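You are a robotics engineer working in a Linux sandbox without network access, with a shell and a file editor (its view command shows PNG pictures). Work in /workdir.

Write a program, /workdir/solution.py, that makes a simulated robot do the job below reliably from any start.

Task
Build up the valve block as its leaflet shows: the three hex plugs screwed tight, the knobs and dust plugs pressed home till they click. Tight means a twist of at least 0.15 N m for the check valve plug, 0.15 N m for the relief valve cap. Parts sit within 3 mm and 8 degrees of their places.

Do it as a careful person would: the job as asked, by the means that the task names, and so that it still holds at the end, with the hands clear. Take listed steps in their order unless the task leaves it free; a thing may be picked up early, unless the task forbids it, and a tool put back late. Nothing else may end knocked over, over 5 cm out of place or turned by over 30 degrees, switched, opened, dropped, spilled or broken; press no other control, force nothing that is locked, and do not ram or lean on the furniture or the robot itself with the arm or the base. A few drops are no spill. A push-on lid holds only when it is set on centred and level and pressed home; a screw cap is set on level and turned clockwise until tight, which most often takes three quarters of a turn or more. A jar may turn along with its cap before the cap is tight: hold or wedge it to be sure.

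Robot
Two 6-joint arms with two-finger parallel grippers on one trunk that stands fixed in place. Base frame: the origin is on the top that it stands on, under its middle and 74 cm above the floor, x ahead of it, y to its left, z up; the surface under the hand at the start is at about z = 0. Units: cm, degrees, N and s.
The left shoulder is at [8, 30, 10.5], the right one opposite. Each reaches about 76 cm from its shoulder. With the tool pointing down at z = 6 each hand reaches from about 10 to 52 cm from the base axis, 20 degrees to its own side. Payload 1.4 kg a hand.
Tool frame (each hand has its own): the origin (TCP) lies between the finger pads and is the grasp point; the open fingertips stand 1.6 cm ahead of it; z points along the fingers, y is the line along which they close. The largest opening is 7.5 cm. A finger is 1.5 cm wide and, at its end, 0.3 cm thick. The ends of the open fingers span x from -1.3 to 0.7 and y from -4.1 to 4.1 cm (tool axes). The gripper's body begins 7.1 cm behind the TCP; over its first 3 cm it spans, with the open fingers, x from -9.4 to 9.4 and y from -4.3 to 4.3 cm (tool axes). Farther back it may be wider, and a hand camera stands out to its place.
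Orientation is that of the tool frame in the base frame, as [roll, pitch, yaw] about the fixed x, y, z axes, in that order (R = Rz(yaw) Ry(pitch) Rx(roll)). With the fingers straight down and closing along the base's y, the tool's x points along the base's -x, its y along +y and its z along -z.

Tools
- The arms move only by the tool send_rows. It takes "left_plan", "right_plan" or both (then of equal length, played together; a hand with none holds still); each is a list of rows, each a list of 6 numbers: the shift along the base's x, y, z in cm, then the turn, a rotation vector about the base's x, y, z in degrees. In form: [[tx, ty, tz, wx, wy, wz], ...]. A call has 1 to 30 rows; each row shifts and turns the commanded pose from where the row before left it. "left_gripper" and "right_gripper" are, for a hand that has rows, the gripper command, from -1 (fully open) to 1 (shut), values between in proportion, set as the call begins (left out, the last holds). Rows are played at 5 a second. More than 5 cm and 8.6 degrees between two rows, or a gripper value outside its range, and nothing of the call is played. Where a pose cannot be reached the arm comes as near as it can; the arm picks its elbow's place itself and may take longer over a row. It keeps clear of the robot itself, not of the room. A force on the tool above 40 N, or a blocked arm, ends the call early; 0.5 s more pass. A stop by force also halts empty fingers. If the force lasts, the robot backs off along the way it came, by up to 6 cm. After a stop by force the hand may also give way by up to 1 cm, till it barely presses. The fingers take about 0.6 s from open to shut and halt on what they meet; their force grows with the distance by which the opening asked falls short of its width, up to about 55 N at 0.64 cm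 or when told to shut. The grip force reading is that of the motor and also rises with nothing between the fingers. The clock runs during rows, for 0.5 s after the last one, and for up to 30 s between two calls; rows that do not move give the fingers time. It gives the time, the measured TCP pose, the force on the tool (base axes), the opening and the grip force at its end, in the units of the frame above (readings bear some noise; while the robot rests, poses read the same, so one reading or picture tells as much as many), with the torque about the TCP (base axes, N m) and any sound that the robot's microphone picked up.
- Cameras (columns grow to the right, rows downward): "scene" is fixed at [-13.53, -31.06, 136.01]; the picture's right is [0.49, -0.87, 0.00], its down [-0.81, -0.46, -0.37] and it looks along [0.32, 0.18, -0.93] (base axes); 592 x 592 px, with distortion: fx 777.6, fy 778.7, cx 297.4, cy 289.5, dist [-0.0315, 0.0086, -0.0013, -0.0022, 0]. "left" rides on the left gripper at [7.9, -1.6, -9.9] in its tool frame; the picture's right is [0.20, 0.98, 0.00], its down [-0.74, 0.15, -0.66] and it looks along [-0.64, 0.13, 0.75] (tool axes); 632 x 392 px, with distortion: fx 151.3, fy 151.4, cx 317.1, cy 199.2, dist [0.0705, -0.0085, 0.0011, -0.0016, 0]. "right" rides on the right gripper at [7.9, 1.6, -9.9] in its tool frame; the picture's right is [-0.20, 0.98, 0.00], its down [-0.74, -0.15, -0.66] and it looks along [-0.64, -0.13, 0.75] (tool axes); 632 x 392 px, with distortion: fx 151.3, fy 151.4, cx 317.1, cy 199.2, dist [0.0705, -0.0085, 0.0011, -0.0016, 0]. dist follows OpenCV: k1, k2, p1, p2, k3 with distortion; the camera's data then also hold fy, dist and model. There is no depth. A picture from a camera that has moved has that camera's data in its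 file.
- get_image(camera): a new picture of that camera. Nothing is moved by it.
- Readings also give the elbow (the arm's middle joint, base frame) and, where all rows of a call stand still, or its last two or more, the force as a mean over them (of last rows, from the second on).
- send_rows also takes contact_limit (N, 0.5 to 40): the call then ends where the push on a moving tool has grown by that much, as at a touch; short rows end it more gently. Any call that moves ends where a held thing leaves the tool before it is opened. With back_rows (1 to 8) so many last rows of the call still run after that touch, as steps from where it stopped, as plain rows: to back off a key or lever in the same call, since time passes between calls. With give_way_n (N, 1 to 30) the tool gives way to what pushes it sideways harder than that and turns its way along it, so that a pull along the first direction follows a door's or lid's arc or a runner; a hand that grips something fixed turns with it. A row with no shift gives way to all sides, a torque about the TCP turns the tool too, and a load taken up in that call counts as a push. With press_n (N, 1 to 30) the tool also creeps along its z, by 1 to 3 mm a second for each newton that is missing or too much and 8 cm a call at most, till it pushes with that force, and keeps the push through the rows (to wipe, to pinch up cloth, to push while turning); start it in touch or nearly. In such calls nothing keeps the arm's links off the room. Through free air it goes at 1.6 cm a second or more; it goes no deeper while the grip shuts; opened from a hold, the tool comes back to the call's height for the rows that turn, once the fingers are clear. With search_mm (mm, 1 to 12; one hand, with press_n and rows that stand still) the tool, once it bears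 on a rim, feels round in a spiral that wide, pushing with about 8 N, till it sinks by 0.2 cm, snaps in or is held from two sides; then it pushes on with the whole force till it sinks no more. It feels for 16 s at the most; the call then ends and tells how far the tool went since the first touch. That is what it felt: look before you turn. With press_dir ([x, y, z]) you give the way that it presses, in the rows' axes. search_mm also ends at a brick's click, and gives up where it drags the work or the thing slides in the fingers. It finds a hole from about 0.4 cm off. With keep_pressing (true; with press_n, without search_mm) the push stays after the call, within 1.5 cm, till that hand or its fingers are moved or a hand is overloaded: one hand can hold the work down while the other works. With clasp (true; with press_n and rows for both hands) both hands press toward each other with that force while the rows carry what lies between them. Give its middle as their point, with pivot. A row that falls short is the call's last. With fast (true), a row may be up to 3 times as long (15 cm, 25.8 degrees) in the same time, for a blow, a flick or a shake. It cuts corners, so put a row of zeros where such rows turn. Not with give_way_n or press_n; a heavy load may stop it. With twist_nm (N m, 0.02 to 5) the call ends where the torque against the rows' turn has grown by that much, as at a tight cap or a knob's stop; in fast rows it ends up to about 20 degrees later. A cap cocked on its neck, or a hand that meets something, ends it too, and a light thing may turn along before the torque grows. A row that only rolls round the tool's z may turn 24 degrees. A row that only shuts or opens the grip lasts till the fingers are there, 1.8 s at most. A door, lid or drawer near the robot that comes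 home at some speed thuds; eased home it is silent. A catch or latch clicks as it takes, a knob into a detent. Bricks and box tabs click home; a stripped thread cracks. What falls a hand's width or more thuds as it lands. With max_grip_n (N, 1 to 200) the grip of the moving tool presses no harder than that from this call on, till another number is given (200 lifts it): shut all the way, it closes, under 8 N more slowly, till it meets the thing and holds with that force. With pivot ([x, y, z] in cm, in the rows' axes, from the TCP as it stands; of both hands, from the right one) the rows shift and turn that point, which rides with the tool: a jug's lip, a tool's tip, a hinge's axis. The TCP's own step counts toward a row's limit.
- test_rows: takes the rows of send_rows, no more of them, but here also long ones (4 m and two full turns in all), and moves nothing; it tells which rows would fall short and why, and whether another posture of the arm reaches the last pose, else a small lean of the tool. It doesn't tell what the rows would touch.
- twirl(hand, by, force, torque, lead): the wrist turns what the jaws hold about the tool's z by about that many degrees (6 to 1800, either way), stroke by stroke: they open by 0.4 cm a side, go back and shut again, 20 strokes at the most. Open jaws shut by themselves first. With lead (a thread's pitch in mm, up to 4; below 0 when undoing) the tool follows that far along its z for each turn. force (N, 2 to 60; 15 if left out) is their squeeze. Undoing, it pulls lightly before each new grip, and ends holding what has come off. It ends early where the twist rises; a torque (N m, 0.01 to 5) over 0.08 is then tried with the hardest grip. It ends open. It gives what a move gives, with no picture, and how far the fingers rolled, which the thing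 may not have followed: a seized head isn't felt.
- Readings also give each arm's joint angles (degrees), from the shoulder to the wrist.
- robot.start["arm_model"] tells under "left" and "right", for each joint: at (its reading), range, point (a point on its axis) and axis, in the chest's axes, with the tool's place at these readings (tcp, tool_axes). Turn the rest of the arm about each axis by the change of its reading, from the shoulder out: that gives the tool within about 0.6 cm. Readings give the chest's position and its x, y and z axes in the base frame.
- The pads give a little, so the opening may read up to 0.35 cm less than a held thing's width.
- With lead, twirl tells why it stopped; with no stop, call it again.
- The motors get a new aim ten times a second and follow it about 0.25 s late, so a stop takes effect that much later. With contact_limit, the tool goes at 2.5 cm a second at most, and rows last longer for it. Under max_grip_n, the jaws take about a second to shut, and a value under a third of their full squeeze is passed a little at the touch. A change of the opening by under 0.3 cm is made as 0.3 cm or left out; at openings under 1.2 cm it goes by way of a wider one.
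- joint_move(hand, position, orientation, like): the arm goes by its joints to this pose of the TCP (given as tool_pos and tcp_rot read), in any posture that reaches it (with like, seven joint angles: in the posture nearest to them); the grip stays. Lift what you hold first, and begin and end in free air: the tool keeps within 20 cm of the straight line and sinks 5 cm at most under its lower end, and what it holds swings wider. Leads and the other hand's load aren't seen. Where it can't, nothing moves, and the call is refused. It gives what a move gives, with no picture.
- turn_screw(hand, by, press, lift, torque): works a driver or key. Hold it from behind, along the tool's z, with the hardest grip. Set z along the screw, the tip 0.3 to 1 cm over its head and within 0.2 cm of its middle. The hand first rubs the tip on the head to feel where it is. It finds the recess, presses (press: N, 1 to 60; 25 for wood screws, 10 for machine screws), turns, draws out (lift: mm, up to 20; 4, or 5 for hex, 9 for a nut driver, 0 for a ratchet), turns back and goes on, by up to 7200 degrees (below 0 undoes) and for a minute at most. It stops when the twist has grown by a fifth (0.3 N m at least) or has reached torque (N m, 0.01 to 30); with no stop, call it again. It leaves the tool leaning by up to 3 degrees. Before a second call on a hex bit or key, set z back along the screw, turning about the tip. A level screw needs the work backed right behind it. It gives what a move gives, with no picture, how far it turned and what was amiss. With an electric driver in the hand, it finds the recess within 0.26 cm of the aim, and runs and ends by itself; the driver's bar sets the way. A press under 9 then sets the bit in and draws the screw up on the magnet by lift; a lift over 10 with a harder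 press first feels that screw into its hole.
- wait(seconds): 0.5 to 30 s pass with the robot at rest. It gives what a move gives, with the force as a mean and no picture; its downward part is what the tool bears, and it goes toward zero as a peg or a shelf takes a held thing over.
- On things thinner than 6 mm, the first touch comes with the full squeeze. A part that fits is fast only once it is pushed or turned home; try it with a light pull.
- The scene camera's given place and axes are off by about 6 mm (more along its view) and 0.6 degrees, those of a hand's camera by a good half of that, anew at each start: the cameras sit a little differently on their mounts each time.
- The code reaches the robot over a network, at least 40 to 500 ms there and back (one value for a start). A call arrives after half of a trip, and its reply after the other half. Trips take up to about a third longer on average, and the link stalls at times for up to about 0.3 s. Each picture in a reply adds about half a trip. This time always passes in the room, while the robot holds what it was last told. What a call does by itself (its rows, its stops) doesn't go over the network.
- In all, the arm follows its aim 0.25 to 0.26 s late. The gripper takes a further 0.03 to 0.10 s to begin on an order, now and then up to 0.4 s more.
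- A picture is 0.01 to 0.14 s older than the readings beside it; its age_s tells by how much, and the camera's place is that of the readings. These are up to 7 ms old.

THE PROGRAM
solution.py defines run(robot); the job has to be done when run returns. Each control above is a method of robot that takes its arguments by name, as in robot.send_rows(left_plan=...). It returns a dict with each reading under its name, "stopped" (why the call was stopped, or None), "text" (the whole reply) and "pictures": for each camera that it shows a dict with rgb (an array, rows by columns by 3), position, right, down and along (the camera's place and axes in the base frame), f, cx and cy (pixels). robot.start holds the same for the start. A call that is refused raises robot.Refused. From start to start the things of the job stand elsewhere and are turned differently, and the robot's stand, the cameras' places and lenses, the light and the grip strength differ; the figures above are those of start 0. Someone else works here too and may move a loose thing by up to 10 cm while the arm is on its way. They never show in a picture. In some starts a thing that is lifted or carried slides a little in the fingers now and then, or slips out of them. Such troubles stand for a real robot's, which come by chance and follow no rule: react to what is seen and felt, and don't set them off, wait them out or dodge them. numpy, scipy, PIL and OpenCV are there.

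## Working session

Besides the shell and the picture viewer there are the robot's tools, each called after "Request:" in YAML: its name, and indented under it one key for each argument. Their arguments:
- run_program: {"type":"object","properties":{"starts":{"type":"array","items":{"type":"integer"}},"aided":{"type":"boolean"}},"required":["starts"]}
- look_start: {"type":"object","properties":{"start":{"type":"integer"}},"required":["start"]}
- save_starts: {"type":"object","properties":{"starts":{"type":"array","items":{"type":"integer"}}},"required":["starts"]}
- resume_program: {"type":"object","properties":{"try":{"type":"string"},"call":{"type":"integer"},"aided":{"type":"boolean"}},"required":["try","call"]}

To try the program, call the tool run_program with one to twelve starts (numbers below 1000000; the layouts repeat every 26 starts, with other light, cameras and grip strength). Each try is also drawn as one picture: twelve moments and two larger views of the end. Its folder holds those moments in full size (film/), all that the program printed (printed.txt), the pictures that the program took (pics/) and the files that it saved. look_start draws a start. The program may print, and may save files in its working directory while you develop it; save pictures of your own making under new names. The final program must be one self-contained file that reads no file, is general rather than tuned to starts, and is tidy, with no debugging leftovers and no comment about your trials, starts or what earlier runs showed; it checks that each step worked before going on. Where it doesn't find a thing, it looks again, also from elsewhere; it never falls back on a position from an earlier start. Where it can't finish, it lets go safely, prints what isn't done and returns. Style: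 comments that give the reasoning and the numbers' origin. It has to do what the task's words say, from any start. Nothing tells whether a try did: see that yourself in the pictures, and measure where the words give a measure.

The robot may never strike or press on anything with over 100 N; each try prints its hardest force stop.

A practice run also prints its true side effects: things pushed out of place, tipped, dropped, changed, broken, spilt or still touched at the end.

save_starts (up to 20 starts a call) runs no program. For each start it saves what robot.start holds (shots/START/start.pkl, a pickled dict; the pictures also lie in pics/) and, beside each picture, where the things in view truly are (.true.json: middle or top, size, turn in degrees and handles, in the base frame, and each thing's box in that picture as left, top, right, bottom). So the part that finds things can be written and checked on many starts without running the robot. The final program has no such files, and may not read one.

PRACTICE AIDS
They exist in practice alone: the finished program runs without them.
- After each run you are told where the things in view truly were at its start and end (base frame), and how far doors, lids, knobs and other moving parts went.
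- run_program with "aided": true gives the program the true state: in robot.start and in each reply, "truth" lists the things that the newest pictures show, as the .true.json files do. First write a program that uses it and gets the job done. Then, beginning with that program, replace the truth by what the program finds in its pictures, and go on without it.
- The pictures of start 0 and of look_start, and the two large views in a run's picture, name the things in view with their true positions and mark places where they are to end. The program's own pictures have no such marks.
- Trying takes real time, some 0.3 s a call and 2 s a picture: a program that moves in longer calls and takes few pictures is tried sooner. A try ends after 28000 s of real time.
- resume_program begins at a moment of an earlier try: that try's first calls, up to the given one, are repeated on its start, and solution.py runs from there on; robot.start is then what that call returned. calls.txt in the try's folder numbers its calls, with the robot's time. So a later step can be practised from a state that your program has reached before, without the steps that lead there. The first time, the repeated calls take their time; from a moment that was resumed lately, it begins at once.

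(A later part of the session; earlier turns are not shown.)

```bash
cd /workdir && cat src/70_handle.py
```

```text
# ---------------------------------------------------------------------------------------------
# Taking parts, standing them up and handing them on
# ---------------------------------------------------------------------------------------------

BITE = 0.45  # the fingertips end this far past the point at which they pinch
GIVE = 0.15  # by this much a light touch reads too deep
TILTS = np.array([0, 12, -12, 24, -24, 34, -34, 43])  # beyond these the hand meets the bench
HEADINGS = np.arange(0, 360, 10)

Grip = namedtuple("Grip", "arm point axes joints opening direct left")


def tips_beyond(axes, way):
    """How far the fingertips' corners reach that way, from the point at which they pinch."""
    corners = np.array([[x, 0, BITE + 0.15] for x in (FRONT, FINGER[0, 1])])
    return (corners @ transposed(axes) @ way).max(-1)


def grip_poses(part, floor, askew):
    """Tool poses that take a part, as [style, heading]; in a style it sits alike in the hand.

    An O-ring would fold if squeezed across, so it is taken by its cord, with the hand rolled
    to bring one finger under its outside. A lying part is taken across its axis, unless it is
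    only to be drawn out of a corner, askew.
    """
    kind = part.kind
    if kind in RINGS:
        rolls = (25, -25) if part.perched else (0,)
        axes = np.array([aimed(HEADINGS, tilt, roll) for tilt in (0, 14, -14, 26) for roll in rolls])
        side = np.resize([-1, 1], len(axes))[:, None, None]
        cord = part.centre + (kind.radius - 0.37) * side * unit(axes[..., 1] * [1, 1, 0])
        return cord - (TIP - 0.1) * axes[..., 2], axes
    headings = HEADINGS
    if abs(part.axis[2]) < 0.99 and not askew and kind is not KNOB:
        headings = np.degrees(np.arctan2(part.axis[1], part.axis[0])) + np.array([0, 180])
    axes = aimed(headings, TILTS[:, None])
    heights = np.full(axes.shape[:2], kind.length / 2 if askew else kind.waist)
    if kind.hem and not askew:
        heights = np.where(axes[..., 2] @ part.axis < 0.1, np.minimum(
            kind.hem + tips_beyond(axes, -part.axis), kind.length + 0.1), kind.length / 2)
    pinch = part.at(heights)
    pinch[..., 2] = np.maximum(pinch[..., 2], floor + 0.15 + tips_beyond(axes, -UP))
    return pinch - (TIP - BITE) * axes[..., 2], axes


def awkward(arm, joints):
    """A cost that prefers postures with the wrist near the middle of its range."""
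    return np.abs(joints[..., 5]) / 100 + np.abs(joints[..., 4] - 90) / 60


class Handler(Bench):
    """Finds a part and ends up holding it upright in a hand that can bring it to its seat."""

    def __init__(self, robot):
        super().__init__(robot)
        self.finder = Finder(self.room)
        self.failures = []  # the grips that did not work

    # -- planning

    def usable(self, arm, points, axes, opening, skip=(), rise=2.5, margin=3.0):
        """Joint angles at tool poses and straight above them, and the least gap on the way."""
        gaps, joints = np.full(len(points), -9.0), np.zeros((len(points), 2, 6))
        good = (axes[:, 2, 2] < -0.5) & (norm((points - arm.base)[:, :2]) < 62)
        if good.any():
            low, reached = arm.solve(points[good], axes[good], margin=margin)
            joints[good, 0] = low
            good[good] = reached
        if good.any():
            high, reached = arm.solve(points[good] + rise * UP, axes[good], joints[good, 0], margin)
            joints[good, 1] = high
            good[good] = reached
        if good.any():
            way = np.concatenate([joints[good], joints[good].mean(1, keepdims=True)], 1)
            gaps[good] = self.room.clearance(arm, way, opening, skip=skip).min(1)
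        return joints, gaps

    def first_reachable(self, arm, joints, order):
        """The first of these pairs of postures that the robot lets the arm take."""
        return next((i for i in order[:25] if arm.can_reach(joints[i, ::-1])), None)

    def put_poses(self, arm, held, seat, margin=3.0):
        """Tool axes and postures that hold a part over its seat, spun about it, best first."""
        tool = np.array([0.0, 1.0, 0.0])
        tool = unit(tool - (tool @ held.axis) * held.axis)
        axes = turn(np.outer(HEADINGS, UP)) @ np.array([np.cross(tool, held.axis), tool, held.axis])
        points = seat.point(seat.aim) - axes @ held.at(0)
        # The gaps are judged with the fingertips just clear of the block.
        lowest = (points[:, None] + fingertips(held.kind.width) @ transposed(axes))[..., 2].min()
        lift = max(TOP + 0.2 - lowest, 0)
        joints, gaps = self.usable(arm, points + lift * UP, axes, held.kind.width + 0.6, (),
                                   max(seat.rim, 0) + 2.0 - seat.aim - lift, margin)
        cost = awkward(arm, joints[:, 0]) + norm(joints[:, 1] - arm.joints) / 400
        cost -= np.minimum(gaps, 0.5)
        order = [i for i in cost.argsort() if gaps[i] > 0]
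        return axes[order], joints[order]

    def plan_grip(self, part, seat, like=None):
        """The best way to take a part: straight to its seat, or else on to a free place."""
        upright = part.axis[2] > 0.99
        for room, askew in ((1.3, False), (0.7, False), (0.7, True)):
            if askew and (upright or part.kind in (*RINGS, KNOB)):
                break
            width = part.kind.width if upright else 2 * part.kind.radius
            if askew:
                width = 2 * np.hypot(part.kind.radius, part.kind.length / 3)
            grip = self.best_grip(part, seat, width + room, askew, like)
            if grip is not None:
                return grip
        raise Trouble(f"there is no way to take the {part.kind.name}")

    def best_grip(self, part, seat, opening, askew, like):
        upright, options = part.axis[2] > 0.99, []
        ways = [part.axis] + [-part.axis] * (part.kind.reversible and not upright)
        for arm, axis in product(self.able, ways):
            posed = copy.copy(part)
            posed.axis = axis
            points, axes = grip_poses(posed, max(part.foot, self.room.level(part.centre)), askew)
            styles = np.repeat(np.arange(len(points)), points.shape[1])
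            points, axes = points.reshape(-1, 3), axes.reshape(-1, 3, 3)
            keep = np.ones(len(points), bool)
            if like is not None:  # the hand is there already
                keep = (norm(turn_of(axes @ like.axes.T)) < 11) & (arm is like.arm)
            points, axes, styles = points[keep], axes[keep], styles[keep]
            joints, gaps = self.usable(arm, points, axes, opening, [part])
            eyes = points + 2.5 * UP + axes @ arm.nominal_eye
            blind = meets_box(eyes, unit(part.centre - eyes), norm(part.centre - eyes),
                              self.block.origin * [1, 1, 0], self.block.axes,
                              np.r_[BLOCK_HALF, TOP] + 0.6) & (part.foot < TOP - 1)
            # The tilt that is left when the hand has tilted the other way as far as it can.
            left = tilt_of(apply(aimed(0, np.arange(-39, 46, 3)), (axis @ axes)[:, None])).min(1)
            cost = (tilt_of(-axes[..., 2]) / 15 + awkward(arm, joints[:, 0]) + 1.5 * blind
                    - 2 * np.minimum(gaps, 0.6) + norm(part.centre - arm.base) / 30
                    + (0 if upright else left / 4))
            for failed in self.failures:
                cost += 2.0 * ((norm(points - failed.point) < 1.5)
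                               & (norm(turn_of(axes @ failed.axes.T)) < 25))
            # Where the bench itself is the nearest thing, the gap to the others is what counts.
            cost -= 1.5 * np.minimum(self.usable(arm, points + 0.6 * UP, axes, opening, [part])[1], 1)
            options += [(cost[i], arm, posed, styles[i], points[i], axes[i], joints[i], left[i])
                        for i in np.flatnonzero(gaps > (0.01 if part.kind in RINGS else 0.1))]
        options.sort(key=lambda option: option[0])
        fits = {}
        for direct in (True, False) if upright or part.kind is SPOOL else (False,):
            asked = 0
            for _, arm, posed, style, point, axes, joints, left in options:
                if direct and (arm, style) not in fits:
                    puts = self.put_poses(arm, posed.seen_from(point, axes), seat, 4.5)[1]
                    fits[arm, style] = len(puts) > 1
                if (not direct or fits[arm, style]) and asked < 25:
                    asked += 1
                    if arm.can_reach(joints[::-1]):
                        part.axis = posed.axis
                        return Grip(arm, point, axes, joints, opening, direct, left)
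        return None

    def free_places(self, giver, seat):
        """Places on the bench with room all round, best for the hand nearest to the seat."""
        x, y = np.meshgrid(np.arange(11, 45, 2.0), np.arange(-42, 43, 2.0) + self.block.origin[1])
        places = np.c_[x.ravel(), y.ravel(), np.zeros(x.size)]
        room = np.min([box_distance(places + UP, *box) - 2 * (box[2][2] > 5)
                       for box in self.room.boxes()]
                      + [rod_distance(places + UP, *rod) for rod in self.room.rods()], axis=0)
        taker = min(self.able, key=lambda arm: norm(arm.base - seat.point(0)))
        cost = -np.minimum(room, 6) + norm(places - giver.pose()[0]) / 20
        for arm in (giver, taker):
            cost += np.maximum(np.abs(norm(places - arm.base) - 29) - 6, 0) * 0.6
        return places[[i for i in cost.argsort() if room[i] > 2.5]]

    # -- doing

    def touch(self, grip):
        """Feels for the bench or the tray near a grip. Gives how much higher the hand really is.

        Away from the block the arm's height is off by up to 1 cm. The fingers go down on either
        side of the part if there is room, or else on a free spot near it.
        """
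        arm, opening, options = grip.arm, grip.opening + 0.8, []
        shifts = np.vstack([np.zeros(3)] + [radius * circle(12) for radius in (3.5, 5, 7, 10)])
        lean = np.degrees(np.cross(grip.axes[:, 2], -UP))
        for share in (0, 0.5):
            axes = turn(share * lean) @ grip.axes
            tips = fingertips(opening) @ axes.T
            points = grip.point + TIP * (grip.axes - axes)[:, 2] + shifts
            levels = self.room.level(points[:, None, None] + tips[:, None] + 0.8 * circle(6))
            floors = levels.max((1, 2))
            points[:, 2] = floors + 0.7 - tips[:, 2].min()
            joints, gaps = self.usable(arm, points, np.tile(axes, (len(points), 1, 1)), opening)
            good = (gaps > 0.5) & (levels.min((1, 2)) == floors) & np.isin(floors, (0, TRAY_TOP))
            options += [(norm(shifts[i]) + 6 * share, floors[i], joints[i])
                        for i in np.flatnonzero(good)]
        options.sort(key=lambda option: option[0])
        i = self.first_reachable(arm, np.array([option[2] for option in options]),
                                 range(len(options)))
        if i is None:
            return 0.0
        detour, floor, joints = options[i]
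        if detour:
            self.travel(arm, joints[1], opening, rest=1)
        arm.slide(*arm.pose(joints[0]), speed=6.0, opening=opening, free=False)
        felt = arm.feel(0.5, 2.3)
        point, axes = arm.pose()
        error = floor - GIVE - (point + fingertips(arm.width) @ axes.T)[:, 2].min()
        if not felt or abs(error) > 1.3:
            raise Trouble("the fingers did not find the bench")
        arm.correct(error * UP)
        if detour:
            arm.rise(3.0)
            self.travel(arm, grip.joints[1], grip.opening, rest=1)
        return error

    def take(self, grip, part, view):
        """From above the part that a view has shown: down, shut, and up again with it."""
        arm, kind, planned = grip.arm, part.kind, part.centre
        ring = kind in RINGS
        if part.foot < TOP - 1.5:
            ray = part.centre - view.eye  # seen from higher up, a part lies farther off
            part.centre = part.centre - self.touch(grip) * (view.arm is arm) * ray * [1, 1, 0] / ray[2]
        arm.slide(grip.point + part.centre - planned + 1.4 * UP, grip.axes, speed=6.0, rest=3,
                  opening=grip.opening)
        view = self.snap(arm)
        if self.finder.shows(view, part):
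            seen = self.finder.locate([view], part, 0.8)
            if seen.match < 0.1:
                raise Trouble(f"the {kind.name} is no longer there")
            part.centre = seen.centre
        point = grip.point + part.centre - planned
        stop = point + 0.5 * ring * UP  # the last bit presses on the O-ring's peg
        if arm.slide(stop, grip.axes, speed=4.0, rest=3):
            arm.settle(stop, grip.axes, 0.08, height=0.13)
        if norm(arm.miss(stop, grip.axes, TIP * UP)[0]) > 0.45:
            raise Trouble(f"something keeps the fingers from the {kind.name}")
        if ring:
            arm.slide(point, grip.axes, speed=2.0, rest=3, free=False)
        held = part.seen_from(*arm.pose())
        arm.hold(7, 0.0, max_grip_n=kind.squeeze)
        # The pads give by about 0.1 cm; a hexagon may be held by its corners.
        least, most = (0.25, 0.85) if ring else (kind.width - 0.4, 1.1 * kind.width + 0.1)
        if part.axis[2] < 0.99:
            least, most = 0.6 * kind.width, grip.opening - 0.2
        if not least < arm.width < most:
            found = arm.width
            arm.hold(4, grip.opening, max_grip_n=200)
            raise Trouble(f"the fingers shut to {found} cm, which is no {kind.name}")
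        if kind is KNOB:  # the pads push a part to the middle, and a drum square to them
            held.centre[1] -= held.at(kind.waist)[1]
        elif not ring:
            held.centre[1], held.axis = 0, unit(held.axis * [1, 0, 1])
        elif part.perched:
            self.room.pegs.append((part.centre - 0.5 * UP, UP, 1.3, 0.9))
        arm.load, arm.held_width = held, arm.width
        self.finder.forget(part)
        arm.slide(point + 2.3 * UP, grip.axes, speed=5.0, rest=3, free=False)
        arm.load = self.finder.in_hand(arm, self.snap(arm))
        arm.correct(-arm.local)

    def release(self, arm, opening=None, rise=2.5):
        arm.load = None
        arm.hold(4, opening or arm.width + 0.7, max_grip_n=200)
        arm.rise(rise)
        arm.correct(-arm.local)

    def rest_poses(self, arm, seat, tilt):
        """Tool poses that put the held part down at that tilt, with their costs.

        From 22 degrees a part rights itself. A knob that is not upright would roll back, so it
        is rested in one of the block's ports, which holds it at any tilt.
        """
        held, kind = arm.load, arm.load.kind
        axes = aimed(0, np.arange(-46, 50, 3.0))
        if kind in RINGS:
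            side = unit(np.cross(held.axis, [1, 0, 0]))
            axes = np.array([[np.cross(side, held.axis), side, held.axis]])
        miss = np.abs(tilt_of(axes @ held.axis) - tilt)
        keep = miss < (22 if tilt == 0 else miss.min() + 15 if kind is KNOB else 5)
        axes = (turn(np.outer(HEADINGS[::2], UP))[:, None] @ axes[keep]).reshape(-1, 3, 3)
        miss = np.tile(miss[keep], len(HEADINGS[::2]))
        if kind is KNOB and tilt:  # a ball of 1.4 cm in a hole of 1.03 cm
            places = np.array([place for place in self.block.point(list(PORTS.values()))
                               if all(norm(part.centre - place) > 3 for part in self.room.parts)])
            points = places[:, None] + 0.97 * UP - axes @ held.at(kind.waist)
        else:
            places = self.free_places(arm, seat)[:48:4]
            drop = np.maximum(kind.depth(axes @ held.axis) - (axes @ held.centre)[:, 2],
                              -(fingertips(arm.width + 0.7) @ transposed(axes))[..., 2].min(1))
            points = places[:, None] - (axes @ held.centre) * [1, 1, 0] + np.outer(drop + 0.03, UP)
        cost = np.maximum(miss, 2) / 3 + np.arange(len(places))[:, None] / 4
        return points.reshape(-1, 3), np.tile(axes, (len(places), 1, 1)), cost.ravel()

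    def plan_rest(self, arm, seat):
        """Where to put the held part: upright, or else so that the next grip gets it further."""
        held, kind = arm.load, arm.load.kind
        for tilt in (0, 1) if kind is KNOB else kind.rests:
            points, axes, cost = self.rest_poses(arm, seat, tilt)
            if not len(points):
                continue
            joints, gaps = self.usable(arm, points + 0.1 * UP, axes, arm.width + 1.2)
            cost += awkward(arm, joints[:, 0]) - np.minimum(arm.own_gap(joints[:, 0]), 3)
            cost += self.room.random.uniform(0, 2 if tilt else 0, len(cost))
            options = []
            for i in [i for i in cost.argsort() if gaps[i] > 0][:12]:
                part = held.posed(points[i], axes[i])
                if tilt == 0:
                    part = Part(kind, np.r_[part.centre[:2], kind.length / 2])
                try:
                    left = self.plan_grip(part, seat).left if tilt else 0
                except Trouble:
                    left = 180
                if arm.can_reach(joints[i, ::-1]):
                    options.append((left, points[i], axes[i], joints[i, 1], part))
                    if left < max(18, tilt_of(part.axis) - 72):
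                        break
            if options:
                return min(options, key=lambda option: option[0])[1:]
        raise Trouble(f"there is no place for the {kind.name}")

    def set_down(self, arm, seat):
        """Puts the held part on a free place, as upright as the hand can tilt it."""
        point, axes, above, part = self.plan_rest(arm, seat)
        part.perched = part.centre[2] > TOP
        self.travel(arm, above)
        if part.perched:
            self.align(arm, part.centre)
        arm.slide(point + 0.6 * UP, axes, speed=5.0, rest=3)
        if part.perched:
            arm.settle(point + 0.6 * UP, axes, 0.12)
        arm.feel(0.35, 2.0)
        arm.follow([arm.joints], free=False)  # takes the weight off it
        part.gain = part.match = 2.0
        self.finder.finds.append({part.kind: part})
        self.release(arm, arm.width + 1.2)
        self.finder.share_out()
        return part

    def search(self, kind, near=None):
        """Looks round a place, then all over the bench, till one more part of that kind shows."""
        def known():
            return sum(part.kind is kind for part in self.room.parts)

        before = known()
        for middle, radius in ((near, 13), (near, 26), (None, np.inf)):
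            if near is not None or middle is None:
                for view in self.survey(middle, radius):
                    self.finder.discover([view])
                    if known() > before:
                        return

    def confirm(self, part, arm):
        """A fresh view of a part, if possible from where the hand is, and the part as it shows."""
        view = self.snap(arm)
        if not self.finder.shows(view, part):
            view = self.look_at(part)
        return view, self.finder.recheck(part, [view]) if self.finder.shows(view, part) else part

    def examine(self, part, view):
        """Looks at a part from two more sides to tell how it lies."""
        views = [view]
        for _ in range(2):
            views.append(self.look_at(part, views))
        if self.finder.shows(view, part):
            self.finder.recheck(part, views)

    def fetch(self, seat):
        """Gives the arm that holds the seat's part, upright and within reach of the seat."""
        kind, examined, spot = seat.kind, None, None
        for _ in range(24):
            parts = [part for part in self.room.parts if part.kind is kind]
            if not parts:
                self.search(kind)
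                if not any(part.kind is kind for part in self.room.parts):
                    break
                continue
            # Of a pair, the left one goes to the left seat.
            part = min(parts, key=lambda part: -part.centre[1] * seat.bore[1] if spot is None
                       else norm(part.centre - spot))
            grip = self.plan_grip(part, seat)
            self.travel(grip.arm, grip.joints[1], grip.opening)
            view, fresh = self.confirm(part, grip.arm)
            spot = (fresh or part).centre
            if fresh is None:
                self.finder.discover([view])
                if sum(other.kind is kind for other in self.room.parts) < len(parts):
                    self.search(kind, spot)
            elif fresh.doubtful and (examined is None or norm(spot - examined) > 1.5):
                self.examine(fresh, view)
                examined = spot
            elif fresh.kind is kind and norm(spot - part.centre) < 1.2:
                if abs(fresh.axis @ part.axis) < 0.9 or abs(fresh.axis[2] - part.axis[2]) > 0.2:
                    continue
                try:
                    grip = self.plan_grip(fresh, seat, grip)
                except Trouble:
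                    continue
                if np.abs(grip.joints[1] - grip.arm.joints).max() > 4:
                    self.travel(grip.arm, grip.joints[1], grip.opening, rest=1)
                self.failures.append(grip)
                self.take(grip, fresh, view)
                self.failures.pop()
                if grip.direct:
                    return grip.arm
                spot, examined = self.set_down(grip.arm, seat).centre, None
        raise Trouble(f"no {kind.name} could be taken")
```

```bash
cd /workdir && cat src/80_job.py
```

```text
# ---------------------------------------------------------------------------------------------
# The job
# ---------------------------------------------------------------------------------------------


class Seat:
    """Where a part goes. Heights are those of the part's lower end over the block's top.

    A part that misses its hole stops at the rim, one that is commanded to the aim and gets
    below enough is in, and rest is where it ends up. Readings of a touch are 0.2 cm too deep.
    """

    def __init__(self, block, kind, bore, rim, aim, enough, rest):
        self.block, self.kind, self.bore = block, kind, bore
        self.rim, self.aim, self.enough, self.rest = rim, aim, enough, rest

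    def point(self, height):
        return self.block.point(self.bore) + height * UP

    def part(self, height=None):
        height = self.rest if height is None else height
        return Part(self.kind, self.point(height + self.kind.length / 2))


# The leaflet's steps 2 to 9: part, bores, and the heights rim, aim, enough and rest.
LEAFLET = [
    (POPPET, [RELIEF_BORE], -0.5, -1.15, -0.75, -5.9),
    (BALL, CHECK_BORES, -0.2, -0.55, -0.2, -4.95),
    (RELIEF_SPRING, [RELIEF_BORE], -SEAT, -1.6, -1.1, -4.05),
    (CHECK_SPRING, CHECK_BORES, -SEAT, -1.45, -1.05, -3.4),
    (RELIEF_RING, [RELIEF_BORE], 0.2, 0.05, 0.7, -0.5),
    (CHECK_RING, CHECK_BORES, 0.2, 0.05, 0.7, -0.5),
    (RELIEF_CAP, [RELIEF_BORE], 0.05, -1.2, -0.55, -1.3),
    (CHECK_PLUG, CHECK_BORES, 0.05, -1.2, -0.55, -1.3),
    (RETURN_SPRING, SPOOL_BORES, 0.0, -1.1, -0.65, -5.9),
    (SPOOL, SPOOL_BORES, 0.0, -3.2, -0.65, -3.65),
    (KNOB, SPOOL_BORES, 4.05, 3.1, 3.5, 2.85),
    (DUST_PLUGS["red"], [PORTS["red"]], 0.0, -1.0, -0.6, -1.0),
    (DUST_PLUGS["blue"], [PORTS["blue"]], 0.0, -1.0, -0.6, -1.0)]

# Where to try when a part misses its hole, along the tool's x and y. Holes take a part from
# about 0.15 cm off, and the pads tell its y better than the camera tells its x.
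HOPS = [(0, 0), (0.2, 0), (-0.2, 0), (0, 0.18), (0, -0.18), (0.4, 0), (-0.4, 0),
        (0.2, 0.2), (-0.2, -0.2), (0.2, -0.2), (-0.2, 0.2)]


class Job(Handler):
    def hover(self, arm, seat):
        """Holds the part over its seat; gives the tool's axes."""
        axes, joints = self.put_poses(arm, arm.load, seat, 2.0)
        i = self.first_reachable(arm, joints, range(len(joints)))
        if i is None:
            raise Trouble(f"the {seat.kind.name} cannot be brought to its seat in this grip")
        self.travel(arm, joints[i, 1], rest=1)
        arm.slide(seat.point(max(seat.rim, 0) + 1.2) - axes[i] @ arm.load.at(0), axes[i],
                  speed=5.0, rest=4)
        self.align(arm, arm.load.posed(*arm.pose()).at(0))
        return axes[i]

    def lower(self, arm, seat):
        """Lowers the held part into its hole, trying round about where it meets the rim."""
        axes, end = self.hover(arm, seat), arm.load.at(0)
        side = unit(axes[:, 1] * [1, 1, 0])

        def pose(height, hop):
            return seat.point(height) - axes @ end + np.array(hop) @ [np.cross(side, UP), side]

        for hop in HOPS:
            arm.slide(pose(seat.rim + 0.6, hop), axes, speed=4.0, rest=2, free=False)
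            arm.slide(pose(seat.rim + 0.25, hop), axes, speed=3.0, rest=3)
            arm.settle(pose(seat.rim + 0.25, hop), axes, 0.05, end, 0.2)
            arm.slide(pose(max(seat.aim, seat.rim - 1.2), hop), axes, speed=2.5, rest=3, free=False)
            # What is to drop down its bore must hang free, or it has only slid in the fingers.
            if self.height(arm) < seat.enough and (arm.force[2] < 4.5 or seat.rest > seat.aim - 0.4):
                if seat.aim < seat.rim - 1.3:
                    arm.slide(pose(seat.aim, hop), axes, speed=3.0, rest=3, free=False)
                return
        raise Trouble(f"the {seat.kind.name} does not go in")

    @staticmethod
    def height(arm):
        return arm.load.posed(*arm.pose()).at(0)[2] - TOP

    def over(self, point, headings, opening):
        """The arm and the heading, of these, with which the fingers reach a point on the block."""
        options = []
        for arm in self.able:
            joints, gaps = self.usable(arm, np.tile(point + 0.2 * UP, (len(headings), 1)),
                                       aimed(headings), opening, self.room.fitted, 2.3)
            costs = awkward(arm, joints[:, 0]) + np.arange(len(headings)) / 8 + 0.7 * arm.folded
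            i = self.first_reachable(arm, joints, [i for i in costs.argsort() if gaps[i] > 0])
            if i is not None:
                options.append((costs[i], arm, headings[i], joints[i, 1]))
        if not options:
            raise Trouble("no hand reaches that place on the block")
        _, arm, heading, joints = min(options, key=lambda option: option[0])
        self.travel(arm, joints, opening)
        return arm, aimed(heading)

    def centre_ring(self, arm, seat):
        """Sees that an O-ring lies flat in its seat; one that rides on the rim is wiped in.

        The fingers shut just over the block's top, along the line on which the ring is off,
        till they are as far apart as it is wide. It drops in as it gets to the middle.
        """
        home, width = seat.part(), 2 * seat.kind.radius
        for _ in range(7):
            view = self.sight_block(arm)[0]
            ring = self.finder.locate([view], home, 1.3)
            ring = ring and self.finder.locate([view], ring, 1.0)
            if ring is None or ring.match < 0.3:
                break
            off = ring.centre - home.centre
            if norm(off) < 0.21:  # seated ones measure up to 0.15 cm off, cocked ones over 0.4
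                return
            heading = np.degrees(np.arctan2(off[1], off[0])) + np.array(
                [side + swing for swing in (0, 15, -15, 30, -30) for side in (90, -90)])
            point = seat.point(TIP + 0.15 + 0.05)
            arm, axes = self.over(point, heading, min(width + 2 * norm(off) + 0.9, WIDE))
            self.align(arm, point)
            arm.slide(point + 0.4 * UP, axes, speed=5.0, rest=3)
            arm.settle(point, axes, 0.06, height=0.1)
            arm.hold(5, width - 0.1, max_grip_n=14)
            self.release(arm, width + 0.6)
        raise Trouble(f"the {seat.kind.name} is not in its seat")

    def press_home(self, arm, seat):
        """Presses in steps till the click; push fits here take up to about 25 N."""
        joints = arm.joints
        for force in (8, 14, 20, 26, 31, 35):
            arm.push(joints, force)
            if "snap" in arm.heard:
                break
        arm.follow([joints], speed=6.0, free=False)
        if "snap" not in arm.heard:
            raise Trouble(f"the {seat.kind.name} did not click")

    def tighten(self, seat):
        """Screws a plug in by strokes of whole flats, with a new grip for each."""
        kind, options = seat.kind, []
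        opening, angles = 2 * kind.radius + 0.6, np.arange(-180, 181, 10)
        point = seat.point(0.85 + TIP + 0.15)  # the fingertips just over the flange
        for arm in self.able:
            outward = np.degrees(np.arctan2(*(point - arm.base)[1::-1]))
            joints, gaps = self.usable(arm, np.tile(point, (len(angles), 1)), aimed(outward + angles),
                                       opening, self.room.fitted[-1:], 1.8)
            for first, flats in product(range(len(angles)), (1, 2, 3)):
                span = slice(first, first + 6 * flats + 1)
                if first + 6 * flats < len(angles) and gaps[span].min() > 0.1:
                    options.append((awkward(arm, joints[span, 0]).max() - 2 * flats
                                    + 0.5 * arm.folded,
                                    arm, outward + angles[span][::-1], joints[span][::-1]))
        options.sort(key=lambda option: option[0])
        for _, arm, headings, joints in options[:30]:
            if arm.can_reach([joints[0, 1], *joints[::2, 0]]):
                break
        else:
            raise Trouble(f"the {kind.name} cannot be turned")
        self.travel(arm, joints[0, 1], opening)
        self.align(arm, point)
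        turned = 0
        while turned < 2000:
            arm.slide(point, aimed(headings[0]), speed=5.0, rest=3)
            arm.settle(point, aimed(headings[0]), 0.12, height=0.15)
            arm.hold(6, 0.0, max_grip_n=20)
            if arm.reply["stopped"] or not kind.width - 0.5 < arm.width < kind.width + 0.3:
                raise Trouble(f"the fingers do not hold the {kind.name}'s head")
            for heading in headings[3::3]:
                turned += 30
                free = arm.slide(point - 0.15 * UP, aimed(heading), speed=8.0, rest=2, free=False,
                                 twist_nm=0.3)
                if (not free or abs(self.twist(arm)) > 0.22) and self.is_tight(arm):
                    self.release(arm, opening)
                    return turned
            arm.hold(4, opening, max_grip_n=200)
            for heading in headings[::-6][1:-1]:
                arm.slide(point, aimed(heading), speed=15.0, rest=0)
        raise Trouble(f"the {kind.name} does not get tight")

    @staticmethod
    def twist(arm):
        return arm.reply[arm.hand + "_torque"][2]

    def is_tight(self, arm):
        """Turns on gently. The wrist's friction is about 0.1 N m of what the torque reads."""
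        point, axes = arm.pose()
        for angle in range(2, 21, 2):
            arm.slide(point, turn(-angle * UP) @ axes, speed=8.0, rest=3, free=False)
            if self.twist(arm) > 0.36:
                return True
        return False

    def fit(self, seat):
        """Builds one part in."""
        arm = self.fetch(seat)
        arm.heard = ""
        try:
            self.lower(arm, seat)
            if seat.kind is KNOB or seat.kind in DUST_PLUGS.values():
                self.press_home(arm, seat)
        except Trouble:
            if seat.kind is KNOB and arm.load is not None:
                # Its hole is somewhere underneath, and will show when it is turned over.
                arm.load.tip(-arm.load.axis)
            raise
        self.release(arm, rise=4.0 if seat.kind is SPOOL else 2.5)
        if seat.kind in RINGS:
            self.centre_ring(arm, seat)
        else:
            self.sight_block(arm)
        self.room.fitted.append(seat.part())
        self.finder.loose[seat.kind] -= 1
        self.finder.share_out()

    def recover(self, seat, trouble):
        """Gets both hands empty and clear, and looks for a part that has fallen."""
        for arm in self.able:
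            if arm.load is not None and isinstance(trouble, Dropped):
                place = arm.load.posed(*arm.pose()).centre
                self.release(arm, 3.0, 1.5)
                self.search(seat.kind, place)
            elif arm.load is not None:
                arm.rise(2.5)
                arm.correct(-arm.local)
                self.set_down(arm, seat)
            elif not arm.folded:
                self.release(arm, arm.width + 0.5)

    def persist(self, step, seat):
        trouble = None
        for _ in range(7):
            try:
                if trouble is not None:
                    self.recover(seat, trouble)
                return step(seat)
            except Trouble as new:
                trouble = new
        raise trouble

    def prepare(self):
        self.bearings()
        views = self.views + list(self.survey(views=self.views))
        find_furniture(self.room, views)
        self.finder.look_in_trays(views)
        self.finder.discover(views)
        self.seats = [Seat(self.block, kind, bore, *heights)
                      for kind, bores, *heights in LEAFLET for bore in bores]

    def build(self):
        while self.seats:
            seat = self.seats[0]
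            self.persist(self.fit, seat)
            if seat.kind in (CHECK_PLUG, RELIEF_CAP):
                self.persist(self.tighten, seat)
            self.seats.pop(0)

    def stand_back(self):
        for arm in self.arms:
            if arm.load is not None:
                self.release(arm)
            self.travel(arm, arm.home)


def run(robot):
    job = Job(robot)
    try:
        job.prepare()
        job.build()
        print("The valve block is built up.")
    except Trouble as trouble:
        print("Not done:", trouble)
    job.stand_back()
```

```bash
cd /workdir && cat src/10_base.py src/20_arm.py
```

```text
"""Builds up the valve block in the order of its leaflet.

Units are cm, degrees and N. A pose is a position and a rotation matrix in the base frame.
"""
import copy
import re
from collections import namedtuple
from itertools import product

import cv2
import numpy as np
from scipy.ndimage import map_coordinates
from scipy.optimize import least_squares, linear_sum_assignment
from scipy.sparse.csgraph import dijkstra
from scipy.spatial.transform import Rotation

UP = np.array([0.0, 0.0, 1.0])
DOWN = np.diag([-1.0, 1.0, -1.0])  # fingers straight down, closing along the base's y


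class Trouble(Exception):
    """A step did not work; the caller may look again and try anew."""


class Dropped(Trouble):
    """A held part has left the fingers."""


def turn(vector):
    """Rotation matrices of rotation vectors in degrees (any leading shape)."""
    vector = np.asarray(vector, float)
    flat = Rotation.from_rotvec(vector.reshape(-1, 3), degrees=True).as_matrix()
    return flat.reshape(vector.shape[:-1] + (3, 3))


def turn_of(matrix):
    """Rotation vectors in degrees of rotation matrices (any leading shape)."""
    flat = Rotation.from_matrix(matrix.reshape(-1, 3, 3)).as_rotvec(degrees=True)
    return flat.reshape(matrix.shape[:-2] + (3,))


def norm(vector):
    return np.linalg.norm(vector, axis=-1)


def unit(vector):
    return vector / (norm(vector)[..., None] + 1e-12)


def apply(matrix, vector):
    return (matrix @ np.asarray(vector, float)[..., None])[..., 0]


def transposed(matrix):
    return np.swapaxes(matrix, -1, -2)


def circle(count):
    angle = np.arange(count) * 2 * np.pi / count
    return np.c_[np.cos(angle), np.sin(angle), np.zeros(count)]


def sample(image, pixels):
    return map_coordinates(image, [pixels[..., 1], pixels[..., 0]], order=1, mode="nearest")


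class View:
    """A picture with its lens and its camera's pose."""

    # The hand lens's polynomial folds back beyond this squared radius, which is just
    # outside the picture's corners.
    FOLD = 6.5

    def __init__(self, picture):
        self.rgb = np.ascontiguousarray(picture["rgb"])
        self.eye = np.array(picture["position"], float)
        axes = np.array([picture["right"], picture["down"], picture["along"]], float).T
        self.axes = Rotation.from_matrix(axes).as_matrix()
        self.focal = np.array([picture["f"], picture.get("fy", picture["f"])], float)
        self.centre = np.array([picture["cx"], picture["cy"]], float)
        self.lens = np.array(picture.get("dist", np.zeros(5)), float)
        self.size = np.array(self.rgb.shape[1::-1])
        self.cache = {}

    def moved(self, step, pivot):
        """The same picture with the camera shifted by step[:3] and turned by step[3:]."""
        other, spin = copy.copy(self), turn(step[3:])
        other.axes = spin @ self.axes
        other.eye = pivot + spin @ (self.eye - pivot) + step[:3]
        return other

    def _bend(self, x, y):
        k1, k2, p1, p2, k3 = self.lens
        r2 = np.minimum(x * x + y * y, self.FOLD)
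        gain = 1 + r2 * (k1 + r2 * (k2 + r2 * k3))
        x, y = np.clip(x, -3, 3), np.clip(y, -3, 3)
        return gain, 2 * p1 * x * y + p2 * (r2 + 2 * x * x), p1 * (r2 + 2 * y * y) + 2 * p2 * x * y

    def pixel(self, points):
        local = (np.asarray(points, float) - self.eye) @ self.axes
        depth = np.maximum(local[..., 2], 0.05)
        x, y = local[..., 0] / depth, local[..., 1] / depth
        gain, dx, dy = self._bend(x, y)
        return np.stack([x * gain + dx, y * gain + dy], -1) * self.focal + self.centre

    def ray(self, pixels):
        bent = (np.asarray(pixels, float) - self.centre) / self.focal
        x, y = bent[..., 0], bent[..., 1]
        for _ in range(10):
            gain, dx, dy = self._bend(x, y)
            x, y = (bent[..., 0] - dx) / gain, (bent[..., 1] - dy) / gain
        return unit(np.stack([x, y, np.ones_like(x)], -1) @ self.axes.T)

    def ground(self, pixels, height):
        """Where the pixels' rays meet the level plane at that height."""
        ray = self.ray(pixels)
        return self.eye + ray * ((height - self.eye[2]) / np.minimum(ray[..., 2], -1e-3))[..., None]

    def holds(self, points, border=4):
        pixels = self.pixel(points)
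        ahead = (np.asarray(points) - self.eye) @ self.axes[:, 2] > 1
        return ahead & ((pixels >= border) & (pixels < self.size - 1 - border)).all(-1)
# ---------------------------------------------------------------------------------------------
# The hand and the arm
# ---------------------------------------------------------------------------------------------

TIP = 1.6  # the fingertips stand this far ahead of the TCP
WIDE = 7.5  # the largest opening
# A finger's shape, measured in pictures of the hand: tool z, back edge x, thickness.
# Its front edge is straight.
FINGER = np.array([
    [1.6, -0.45, 0.21], [0.5, -1.35, 0.39], [-0.5, -2.22, 0.53], [-1.5, -3.09, 0.74],
    [-3.0, -4.5, 1.34], [-4.3, -6.4, 1.84], [-5.5, -9.4, 2.6], [-7.0, -9.4, 2.8]])
FRONT = 0.66


def finger_at(z):
    """Back edge and thickness of a finger at that tool z."""
    return (np.interp(-z, -FINGER[:, 0], FINGER[:, 1]), np.interp(-z, -FINGER[:, 0], FINGER[:, 2]))


def fingertips(opening):
    """The corners with which the fingertips touch, in the tool frame."""
    return np.array([[x, sign * (opening / 2 + 0.1), TIP + 0.15]
                     for x in (FRONT, FINGER[0, 1]) for sign in (-1, 1)])


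def hand_balls(opening, side):
    """Balls (x, y, z, radius) that fill the hand, in the tool frame.

    The fingertips touch 0.15 cm before they seem to. Away from them the balls are padded, as
    the hand's lean is known less well there.
    """
    balls = []
    for z in (TIP, 1.1, 0.4, -0.3, -1.1, -2.0, -3.0, -4.2, -5.6):
        back, thick = finger_at(z)
        radius = max(thick / 2, 0.15)
        count = int(np.clip((FRONT - back) / (0.5 + radius), 2, 5)) + 1
        for x in np.linspace(FRONT - radius, back + radius, count):
            for sign in (-1, 1):
                balls.append([x, sign * (opening / 2 + radius), z, radius + 0.04 * (TIP - z)])
    balls += [[x, y, -8.0, 1.7] for x in (-0.4, -3.0, -5.8, -8.4) for y in (-3.5, 0, 3.5)]
    balls += [[-4.4, 0, -11.5, 3.5], [-4.4, 0, -15.0, 3.5], [-8.0, 0, -9.8, 2.2]]
    balls += [[7.9, -1.6 * side, -10.5, 2.1], [4.8, -1.1 * side, -11.2, 1.2],
              [2.0, -0.6 * side, -11.4, 1.2]]  # the camera and its stalk
    return np.array(balls)


class Arm:
    """One arm: its kinematics, and moves that make up for its soft, sticky joints.

    Joint angles here are the true ones: the motors' readings plus offsets found by camera.
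    """

    # A link comes to rest this far short of its command (degrees, measured on free moves).
    # Most of that is friction, which the motor's reading shows; the backlash it does not show.
    PLAY = np.array([0.45, 0.85, 0.97, 0.68, 0.73, 0.62])
    BACKLASH = np.array([0.14, 0.01, 0.04, 0.04, 0.1, 0.06])
    STIFFNESS = np.array([80.0, 80, 80, 10, 10, 10])  # N m a radian, from torque and trail
    FRICTION = 7.5  # N: the most that the force reads in free air; of that, 2.5 N are upward
    LEVER = 15.0  # cm that weigh as much as a radian in the inverse kinematics

    def __init__(self, robot, hand):
        self.robot, self.hand = robot, hand
        self.side = 1 if hand == "left" else -1
        model = robot.start["arm_model"][hand]
        self.used = [i for i, (low, high) in enumerate(model["range"]) if high > low]
        chest = np.array(robot.start["chest position"])
        self.rest = np.array(model["at"])[self.used]
        self.limits = np.array(model["range"])[self.used]
        self.points = np.array(model["point"])[self.used] + chest
        self.spindles = unit(np.array(model["axis"])[self.used])
        self.crosses = np.array([np.cross(np.eye(3), axis) for axis in self.spindles])
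        self.rest_point = np.array(model["tcp"]) + chest
        self.rest_axes = Rotation.from_matrix(np.array(model["tool_axes"]).T).as_matrix()
        self.base = self.points[0] * [1, 1, 0]
        self.offsets = np.zeros(6)
        self.shift = np.zeros(3)  # of the whole arm, in the base frame
        self.local = np.zeros(3)  # the part of that shift which holds only where the hand is now
        self.mount = np.zeros(6)  # the camera's shift and turn off its nominal mount
        self.motors = self.rest.copy()
        self.load, self.held_width = None, 0.0  # the part in the fingers, posed in the tool frame
        self.heard = ""
        self.read(robot.start)
        self.command, self.sure = self.motors.copy(), True  # the commanded pose, as joint angles
        self.leads = np.array([self.PLAY, -self.PLAY])  # for rising and for falling angles
        self.lens = View(robot.start["pictures"][hand])
        self.given_axes = self.read_axes.T @ self.lens.axes
        # The mount as the robot's description gives it.
        self.nominal_eye = np.array([7.9, -1.62 * self.side, -9.91])

    # -- kinematics

    def chain(self, joints):
        """The TCP's pose and each joint's point and axis, for any stack of joint angles."""
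        angle = np.radians(np.asarray(joints, float) - self.rest)[..., None, None]
        spin = np.broadcast_to(np.eye(3), angle.shape[:-3] + (3, 3))
        shift = np.broadcast_to(self.shift, angle.shape[:-3] + (3,))
        points, axes = [], []
        for i, (point, cross) in enumerate(zip(self.points, self.crosses)):
            points.append(spin @ point + shift)
            axes.append(spin @ self.spindles[i])
            part = angle[..., i, :, :]
            spin = spin @ (np.eye(3) + np.sin(part) * cross + (1 - np.cos(part)) * (cross @ cross))
            shift = points[-1] - spin @ point
        return (spin @ self.rest_point + shift, spin @ self.rest_axes,
                np.stack(points, -2), np.stack(axes, -2))

    def pose(self, joints=None):
        return self.chain(self.joints if joints is None else joints)[:2]

    @property
    def joints(self):
        return self.motors + self.offsets

    def solve(self, point, axes, seed=None, margin=2.5, rounds=14):
        """Joint angles for poses (any stack), and whether each pose is reached.

        The margin to the joints' ends leaves room for the play that commands add.
        """
        point, axes = np.asarray(point, float), np.asarray(axes, float)
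        shape = np.broadcast_shapes(point.shape[:-1], axes.shape[:-2])
        low, high = self.limits.T + self.offsets + np.array([[margin], [-margin]])
        if seed is None:
            seed = self._seed(np.broadcast_to(point, shape + (3,)), axes)
        joints = np.broadcast_to(seed, shape + (6,)).copy()
        for count in range(rounds + 1):
            now, now_axes, points, spindles = self.chain(joints)
            twist = np.radians(turn_of(axes @ transposed(now_axes))) * self.LEVER
            error = np.concatenate([point - now, twist], -1)
            if count == rounds or norm(error).max() < 0.002:
                break
            rows = np.concatenate([np.cross(spindles, now[..., None, :] - points),
                                   spindles * self.LEVER], -1)
            step = np.degrees(np.linalg.solve(rows @ transposed(rows) + 0.2 * np.eye(6),
                                              rows @ error[..., None])[..., 0])
            step *= np.minimum(1, 30 / (np.abs(step).max(-1, keepdims=True) + 1e-9))
            joints = np.clip(joints + step, low, high)
        return joints, norm(error) < 0.03

    def _seed(self, point, axes):
        """The rest posture, swung toward the wrist's place and rolled to the wanted heading."""
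        wrist = point + apply(axes, self.rest_axes.T @ (self.points[4] * [0, 0, 1]
                              + self.points[5] * [1, 1, 0] - self.rest_point)) - self.base
        swing = np.degrees(np.arctan2(wrist[..., 1], wrist[..., 0]))
        change = axes @ self.rest_axes.T
        heading = np.degrees(np.arctan2(change[..., 1, 0] - change[..., 0, 1],
                                        change[..., 0, 0] + change[..., 1, 1]))
        seed = np.broadcast_to(self.rest, swing.shape + (6,)).copy()
        seed[..., 0] += swing * np.sign(self.spindles[0, 2])
        seed[..., 5] += ((heading - swing + 180) % 360 - 180) * np.sign(self.spindles[5, 2])
        return seed

    def balls(self, joints, opening, load=None):
        """Centres and radii of balls that fill the hand, its load, the wrist and the forearm."""
        point, axes, points, _ = self.chain(joints)
        local = hand_balls(opening, self.side)
        if load is not None:
            local = np.vstack([local, load.balls()])
        centres = point[..., None, :] + local[:, :3] @ transposed(axes)
        elbow, wrist = points[..., 2, :], points[..., 3, :]
        links = np.stack([points[..., 4, :], wrist, (2 * wrist + elbow) / 3,
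                          (wrist + 2 * elbow) / 3, elbow], -2)
        return np.concatenate([centres, links], -2), np.r_[local[:, 3], 4.5, 5.5, 4.0, 4.0, 5.5]

    def own_gap(self, joints):
        """How far the hand is from where the robot stops it short of its own body.

        The robot's padded shapes, as fitted to the answers of test_rows; good to 0.7 cm.
        """
        point, axes, points, _ = self.chain(joints)
        balls = np.array([[8.5, -2.0 * self.side, -12.0, 2.8], [-9.0, 0, -17.5, 2.5]] + [
            [x, sign * y, z, radius] for sign in (-1, 1) for x, y, z, radius in (
                (-0.6, 5.2, -6.1, 2.9), (-7.2, 4.5, -6.1, 3.5), (-0.4, 3.6, -0.7, 2.8))])
        centres = point[..., None, :] + balls[:, :3] @ transposed(axes)
        gaps = []
        for start, end, radius in ((points[..., 1, None, :], points[..., 2, None, :], 3.5),
                                   (self.base + [0, -7, 4.2], self.base + [0, 7, 4.2], 3.1),
                                   (np.array([-0.6, 0, 0]), np.array([-0.6, 0, 4.7]), 4.3)):
            share = ((centres - start) * (end - start)).sum(-1) / norm(end - start) ** 2
            nearest = start + np.clip(share, 0, 1)[..., None] * (end - start)
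            gaps.append((norm(centres - nearest) - radius - balls[:, 3]).min(-1))
        return np.min(gaps, axis=0)

    @property
    def home(self):
        """The posture in which the arm is folded over its own foot, out of the other's way."""
        return np.array([-18.0 * self.side - 12, -25, 100, 84, 90, 0])

    @property
    def folded(self):
        return np.abs(self.joints - self.home).max() < 6

    def bulk(self, joints=None):
        """A few big balls round the whole arm, for the other arm to avoid."""
        point, axes, points, _ = self.chain(self.joints if joints is None else joints)
        hand = point + np.array([[-1, 0, -2], [-5, 0, -7], [-4.4, 0, -14], [7, 0, -10.5]]) @ axes.T
        share = np.linspace(0, 1, 6)[:, None]
        links = [points[i] + share * (points[i + 1] - points[i]) for i in (1, 2)]
        foot = self.base + [[0, 0, 1], [0, 0, 5]]
        return np.vstack([hand, foot] + links), np.r_[5.5, 6.5, 5, 3, np.full(14, 5.0)]

    # -- readings and pictures

    def read(self, reply):
        self.reply = reply
        self.width = reply[self.hand + "_width"]
        self.force = np.array(reply[self.hand + "_wrist_force"])
        self.heard += reply.get("heard") or ""
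        self.read_axes = Rotation.from_euler("xyz", reply[self.hand + "_tcp_rot"],
                                             degrees=True).as_matrix()
        # The TCP's reading has finer digits than the joints' readings.
        seed = np.array(reply[self.hand + "_joint angles"])[self.used]
        self.raw = self.solve(reply[self.hand + "_tool_pos"] + self.shift, self.read_axes, seed,
                              margin=-20, rounds=3)[0]
        self.motors = np.clip(self.motors, self.raw - self.BACKLASH, self.raw + self.BACKLASH)

    def correct(self, error):
        """Takes in that the hand is really that far from where it was thought to be."""
        self.shift, self.local = self.shift + error, self.local + error

    def camera(self, joints, mount=None):
        """The hand camera's pose at these joint angles."""
        mount = self.mount if mount is None else mount
        point, axes = self.pose(joints)
        eye = self.nominal_eye + self.given_axes @ mount[:3]
        return point + axes @ eye, axes @ self.given_axes @ turn(mount[3:])

    def view_from(self, joints):
        """A view without a picture, to work out what the camera would see from there."""
        view = copy.copy(self.lens)
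        view.eye, view.axes = self.camera(joints)
        return view

    def in_tool(self, view, mount=None):
        """The same picture with the camera posed in the tool frame."""
        mount = self.mount if mount is None else mount
        local = copy.copy(view)
        local.eye = self.nominal_eye + self.given_axes @ mount[:3]
        local.axes = self.given_axes @ turn(mount[3:])
        return local

    def picture(self):
        view = View(self.robot.get_image(camera=self.hand)["pictures"][self.hand])
        # The wrist creeps on after a move; the picture's own axes tell how far.
        _, axes, _, spindles = self.chain(self.raw)
        creep = turn_of(view.axes @ (axes @ self.given_axes).T)
        self.raw[3:] += np.linalg.lstsq(spindles[3:].T, creep, rcond=0.05)[0]
        self.motors = np.clip(self.motors, self.raw - self.BACKLASH, self.raw + self.BACKLASH)
        view.arm, view.motors, view.opening = self, self.motors.copy(), self.width
        view.eye, view.axes = self.camera(self.joints)
        return view

    # -- moves

    def send(self, rows, opening=None, **options):
        if opening is not None:
            options[self.hand + "_gripper"] = float(np.clip(1 - 2 * opening / WIDE, -1, 1))
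        options[self.hand + "_plan"] = [[round(float(v), 4) for v in row] for row in rows]
        self.read(self.robot.send_rows(**options))
        if self.load is not None and ("left the tool" in (self.reply["stopped"] or "")
                                      or self.width < 0.4 * self.held_width):
            self.lose_command()
            raise Dropped(f"the {self.load.kind.name} has left the fingers")
        return self.reply

    def hold(self, rows=3, opening=None, **options):
        return self.send(np.zeros((rows, 6)), opening, **options)

    def lose_command(self):
        """After a stop or a call that moves by itself, the command is only roughly known."""
        self.command, self.sure = self.motors.copy(), False

    def rows_through(self, commands):
        """Rows that lead from the commanded pose through these commanded joint angles."""
        points, axes = self.pose(np.vstack([self.command, commands]))
        return np.c_[np.diff(points, axis=0), turn_of(axes[1:] @ transposed(axes[:-1]))]

    def follow(self, path, speed=20.0, rest=2, opening=None, free=True, **options):
        """Goes through these joint angles at up to that speed (cm/s).

        Each joint is commanded past its goal by its lead, the way it is going. A free move,
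        which is to touch nothing, shows what the leads are in that posture. Tells whether the
        hand got there.
        """
        path, commands = np.vstack([self.joints, path]), []
        for start, goal in zip(path, path[1:]):
            way = goal - start
            heading = np.sign(way) * (np.abs(way) > 0.04)
            lead = np.choose(heading.astype(int), [self.leads.mean(0), *self.leads], mode="wrap")
            points, axes = self.pose(start + np.linspace(0, 1, 9)[:, None] * way)
            shift = norm(np.diff(points, axis=0)).max()
            swing = norm(turn_of(axes[1:] @ transposed(axes[:-1]))).max()
            count = int(np.ceil(8 * max(shift / min(speed / 5, 3.6), swing / 6.0, 0.1)))
            commands += [start + way * (i + 1) / count - self.offsets + lead for i in range(count)]
        commands = np.clip(commands, *(self.limits.T + np.array([[0.3], [-0.3]])))
        rows = []
        for step in self.rows_through(commands):  # a call's limits: 5 cm and 8.6 degrees a row
            pieces = int(max(norm(step[:3]) / 4.9, norm(step[3:]) / 8.5)) + 1
            rows += [step / pieces] * pieces
        rows += [np.zeros(6)] * rest
        for first in range(0, len(rows), 30):
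            reply = self.send(rows[first:first + 30], opening, **options)
            if reply["stopped"] or "out of reach" in reply["text"]:
                self.lose_command()
                return False
        self.command = commands[-1]
        if free and norm(self.force) > self.FRICTION:
            return norm(self.pose()[0] - self.pose(goal)[0]) < 0.5
        if free and rest >= 3:
            self.learn(heading, lead, heading * (self.joints - start) > 0.03, np.abs(way).max() > 8)
        return True

    def learn(self, heading, lead, moved, far):
        """Takes how far the joints trail now as their leads; one that stuck needs more."""
        trail = self.command - self.motors
        if not self.sure or far and (np.abs(trail) > self.PLAY + 2.5).any():
            self.command, self.sure = self.motors + lead, True
            return
        trail = np.clip(trail, -self.PLAY - 1, self.PLAY + 1)
        for leads, sign in zip(self.leads, (1, -1)):
            leads += (heading == sign) * np.where(moved, 0.7 * (trail - leads), 0.12 * sign)
        # The dead band cannot be much narrower or wider than it usually is.
        excess = self.leads[0] - self.leads[1]
        excess -= np.clip(excess, 1.2 * self.PLAY, 3.2 * self.PLAY)
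        self.leads += excess * [-1 * (heading < 0), 1 * (heading > 0)]

    def line(self, point, axes, seed=None):
        """Joint angles along the straight way to a pose, or None where it leaves the reach."""
        seed = self.joints if seed is None else seed
        start, start_axes = self.pose(seed)
        swing = turn_of(axes @ start_axes.T)
        count = int(max(norm(point - start) / 1.5, norm(swing) / 10)) + 1
        share = np.arange(1, count + 1)[:, None] / count
        path, reached = self.solve(start + share * (point - start),
                                   turn(share * swing) @ start_axes, seed, margin=0.8)
        return path if reached.all() else None

    def slide(self, point, axes, **options):
        path = self.line(point, axes)
        if path is None:
            raise Trouble("the pose is out of reach")
        return self.follow(path, **options)

    def miss(self, point, axes, spot):
        """How far a spot of the tool is from where that pose puts it, and the angle left."""
        now, now_axes = self.pose()
        return point + axes @ spot - now - now_axes @ spot, norm(turn_of(axes @ now_axes.T))

    def rise(self, height):
        """Goes up by that much along the fingers' faces, or as far as the reach allows."""
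        point, axes = self.pose()
        way = unit(UP - axes[2, 1] * axes[:, 1])
        for share in (1, 0.7, 0.4):
            path = self.line(point + share * height * way, axes)
            if path is not None:
                return self.follow(path, speed=6.0, rest=2, free=False)
        return False

    def feel(self, step, depth):
        """Goes down by steps till something bears the tool; tells whether anything did."""
        point, axes = self.pose()
        for drop in np.arange(step, depth, step):
            before = self.pose()[0][2]
            self.slide(point - drop * UP, axes, speed=3.0, rest=2, free=False)
            stuck = before - self.pose()[0][2] < 0.4 * step
            if self.force[2] > (3.5 if stuck else self.FRICTION):
                return True
        return False

    def push(self, joints, force):
        """Presses straight down from that posture, by bending each joint for its own share."""
        point, _, points, spindles = self.chain(joints)
        torques = np.cross(spindles, point - points) @ (-force * UP) / 100
        return self.follow([joints + np.degrees(torques / self.STIFFNESS)], speed=3.0, free=False)

    def settle(self, point, axes, within=0.07, spot=(0, 0, TIP), height=0.25):
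        """Brings a spot of the tool onto the vertical through where that pose puts it.

        The last tenths of a millimetre are made with the wrist alone, whose lever is short.
        """
        spot = np.asarray(spot, float)
        for _ in range(6):
            off, angle = self.miss(point, axes, spot)
            if norm(off[:2]) > 0.35 or abs(off[2]) > height or angle > 2:
                moved = self.slide(point, axes, speed=5.0, rest=3)
            elif norm(off[:2]) > within:
                now, now_axes, points, spindles = self.chain(self.joints)
                ease = np.array([0.25, 0.05, 0.05, 1.0, 1.0, 0.3])
                pull = np.cross(spindles, now + now_axes @ spot - points)[:, :2].T * ease
                step = np.degrees(ease * (np.linalg.pinv(pull) @ off[:2]))
                moved = self.follow([self.joints + step], rest=3)
            else:
                return True
            if not moved:
                break
        return False

    def can_reach(self, path):
        """Whether the robot lets the hand pass these postures, with room for corrections.

        It knows best where it would meet its own body, so it is asked wherever that is near.
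        """
        path = np.asarray(path)
        if self.own_gap(path).min() > 2.2:
            return True
        point, axes = self.pose(path[-1])
        around = self.solve(point + 0.6 * circle(4) - 0.6 * UP, axes, path[-1], margin=0)[0]
        way_there = np.linspace(self.joints, path[0], 6)[1:-1]
        rows = self.rows_through(np.vstack([way_there, path, around]) - self.offsets)
        text = self.robot.test_rows(**{self.hand + "_plan": rows.round(3).tolist()})["text"]
        short = re.findall(r"\d+", text.split("(")[0]) if "fall short" in text else []
        return all(int(row) <= len(way_there) for row in short)
```

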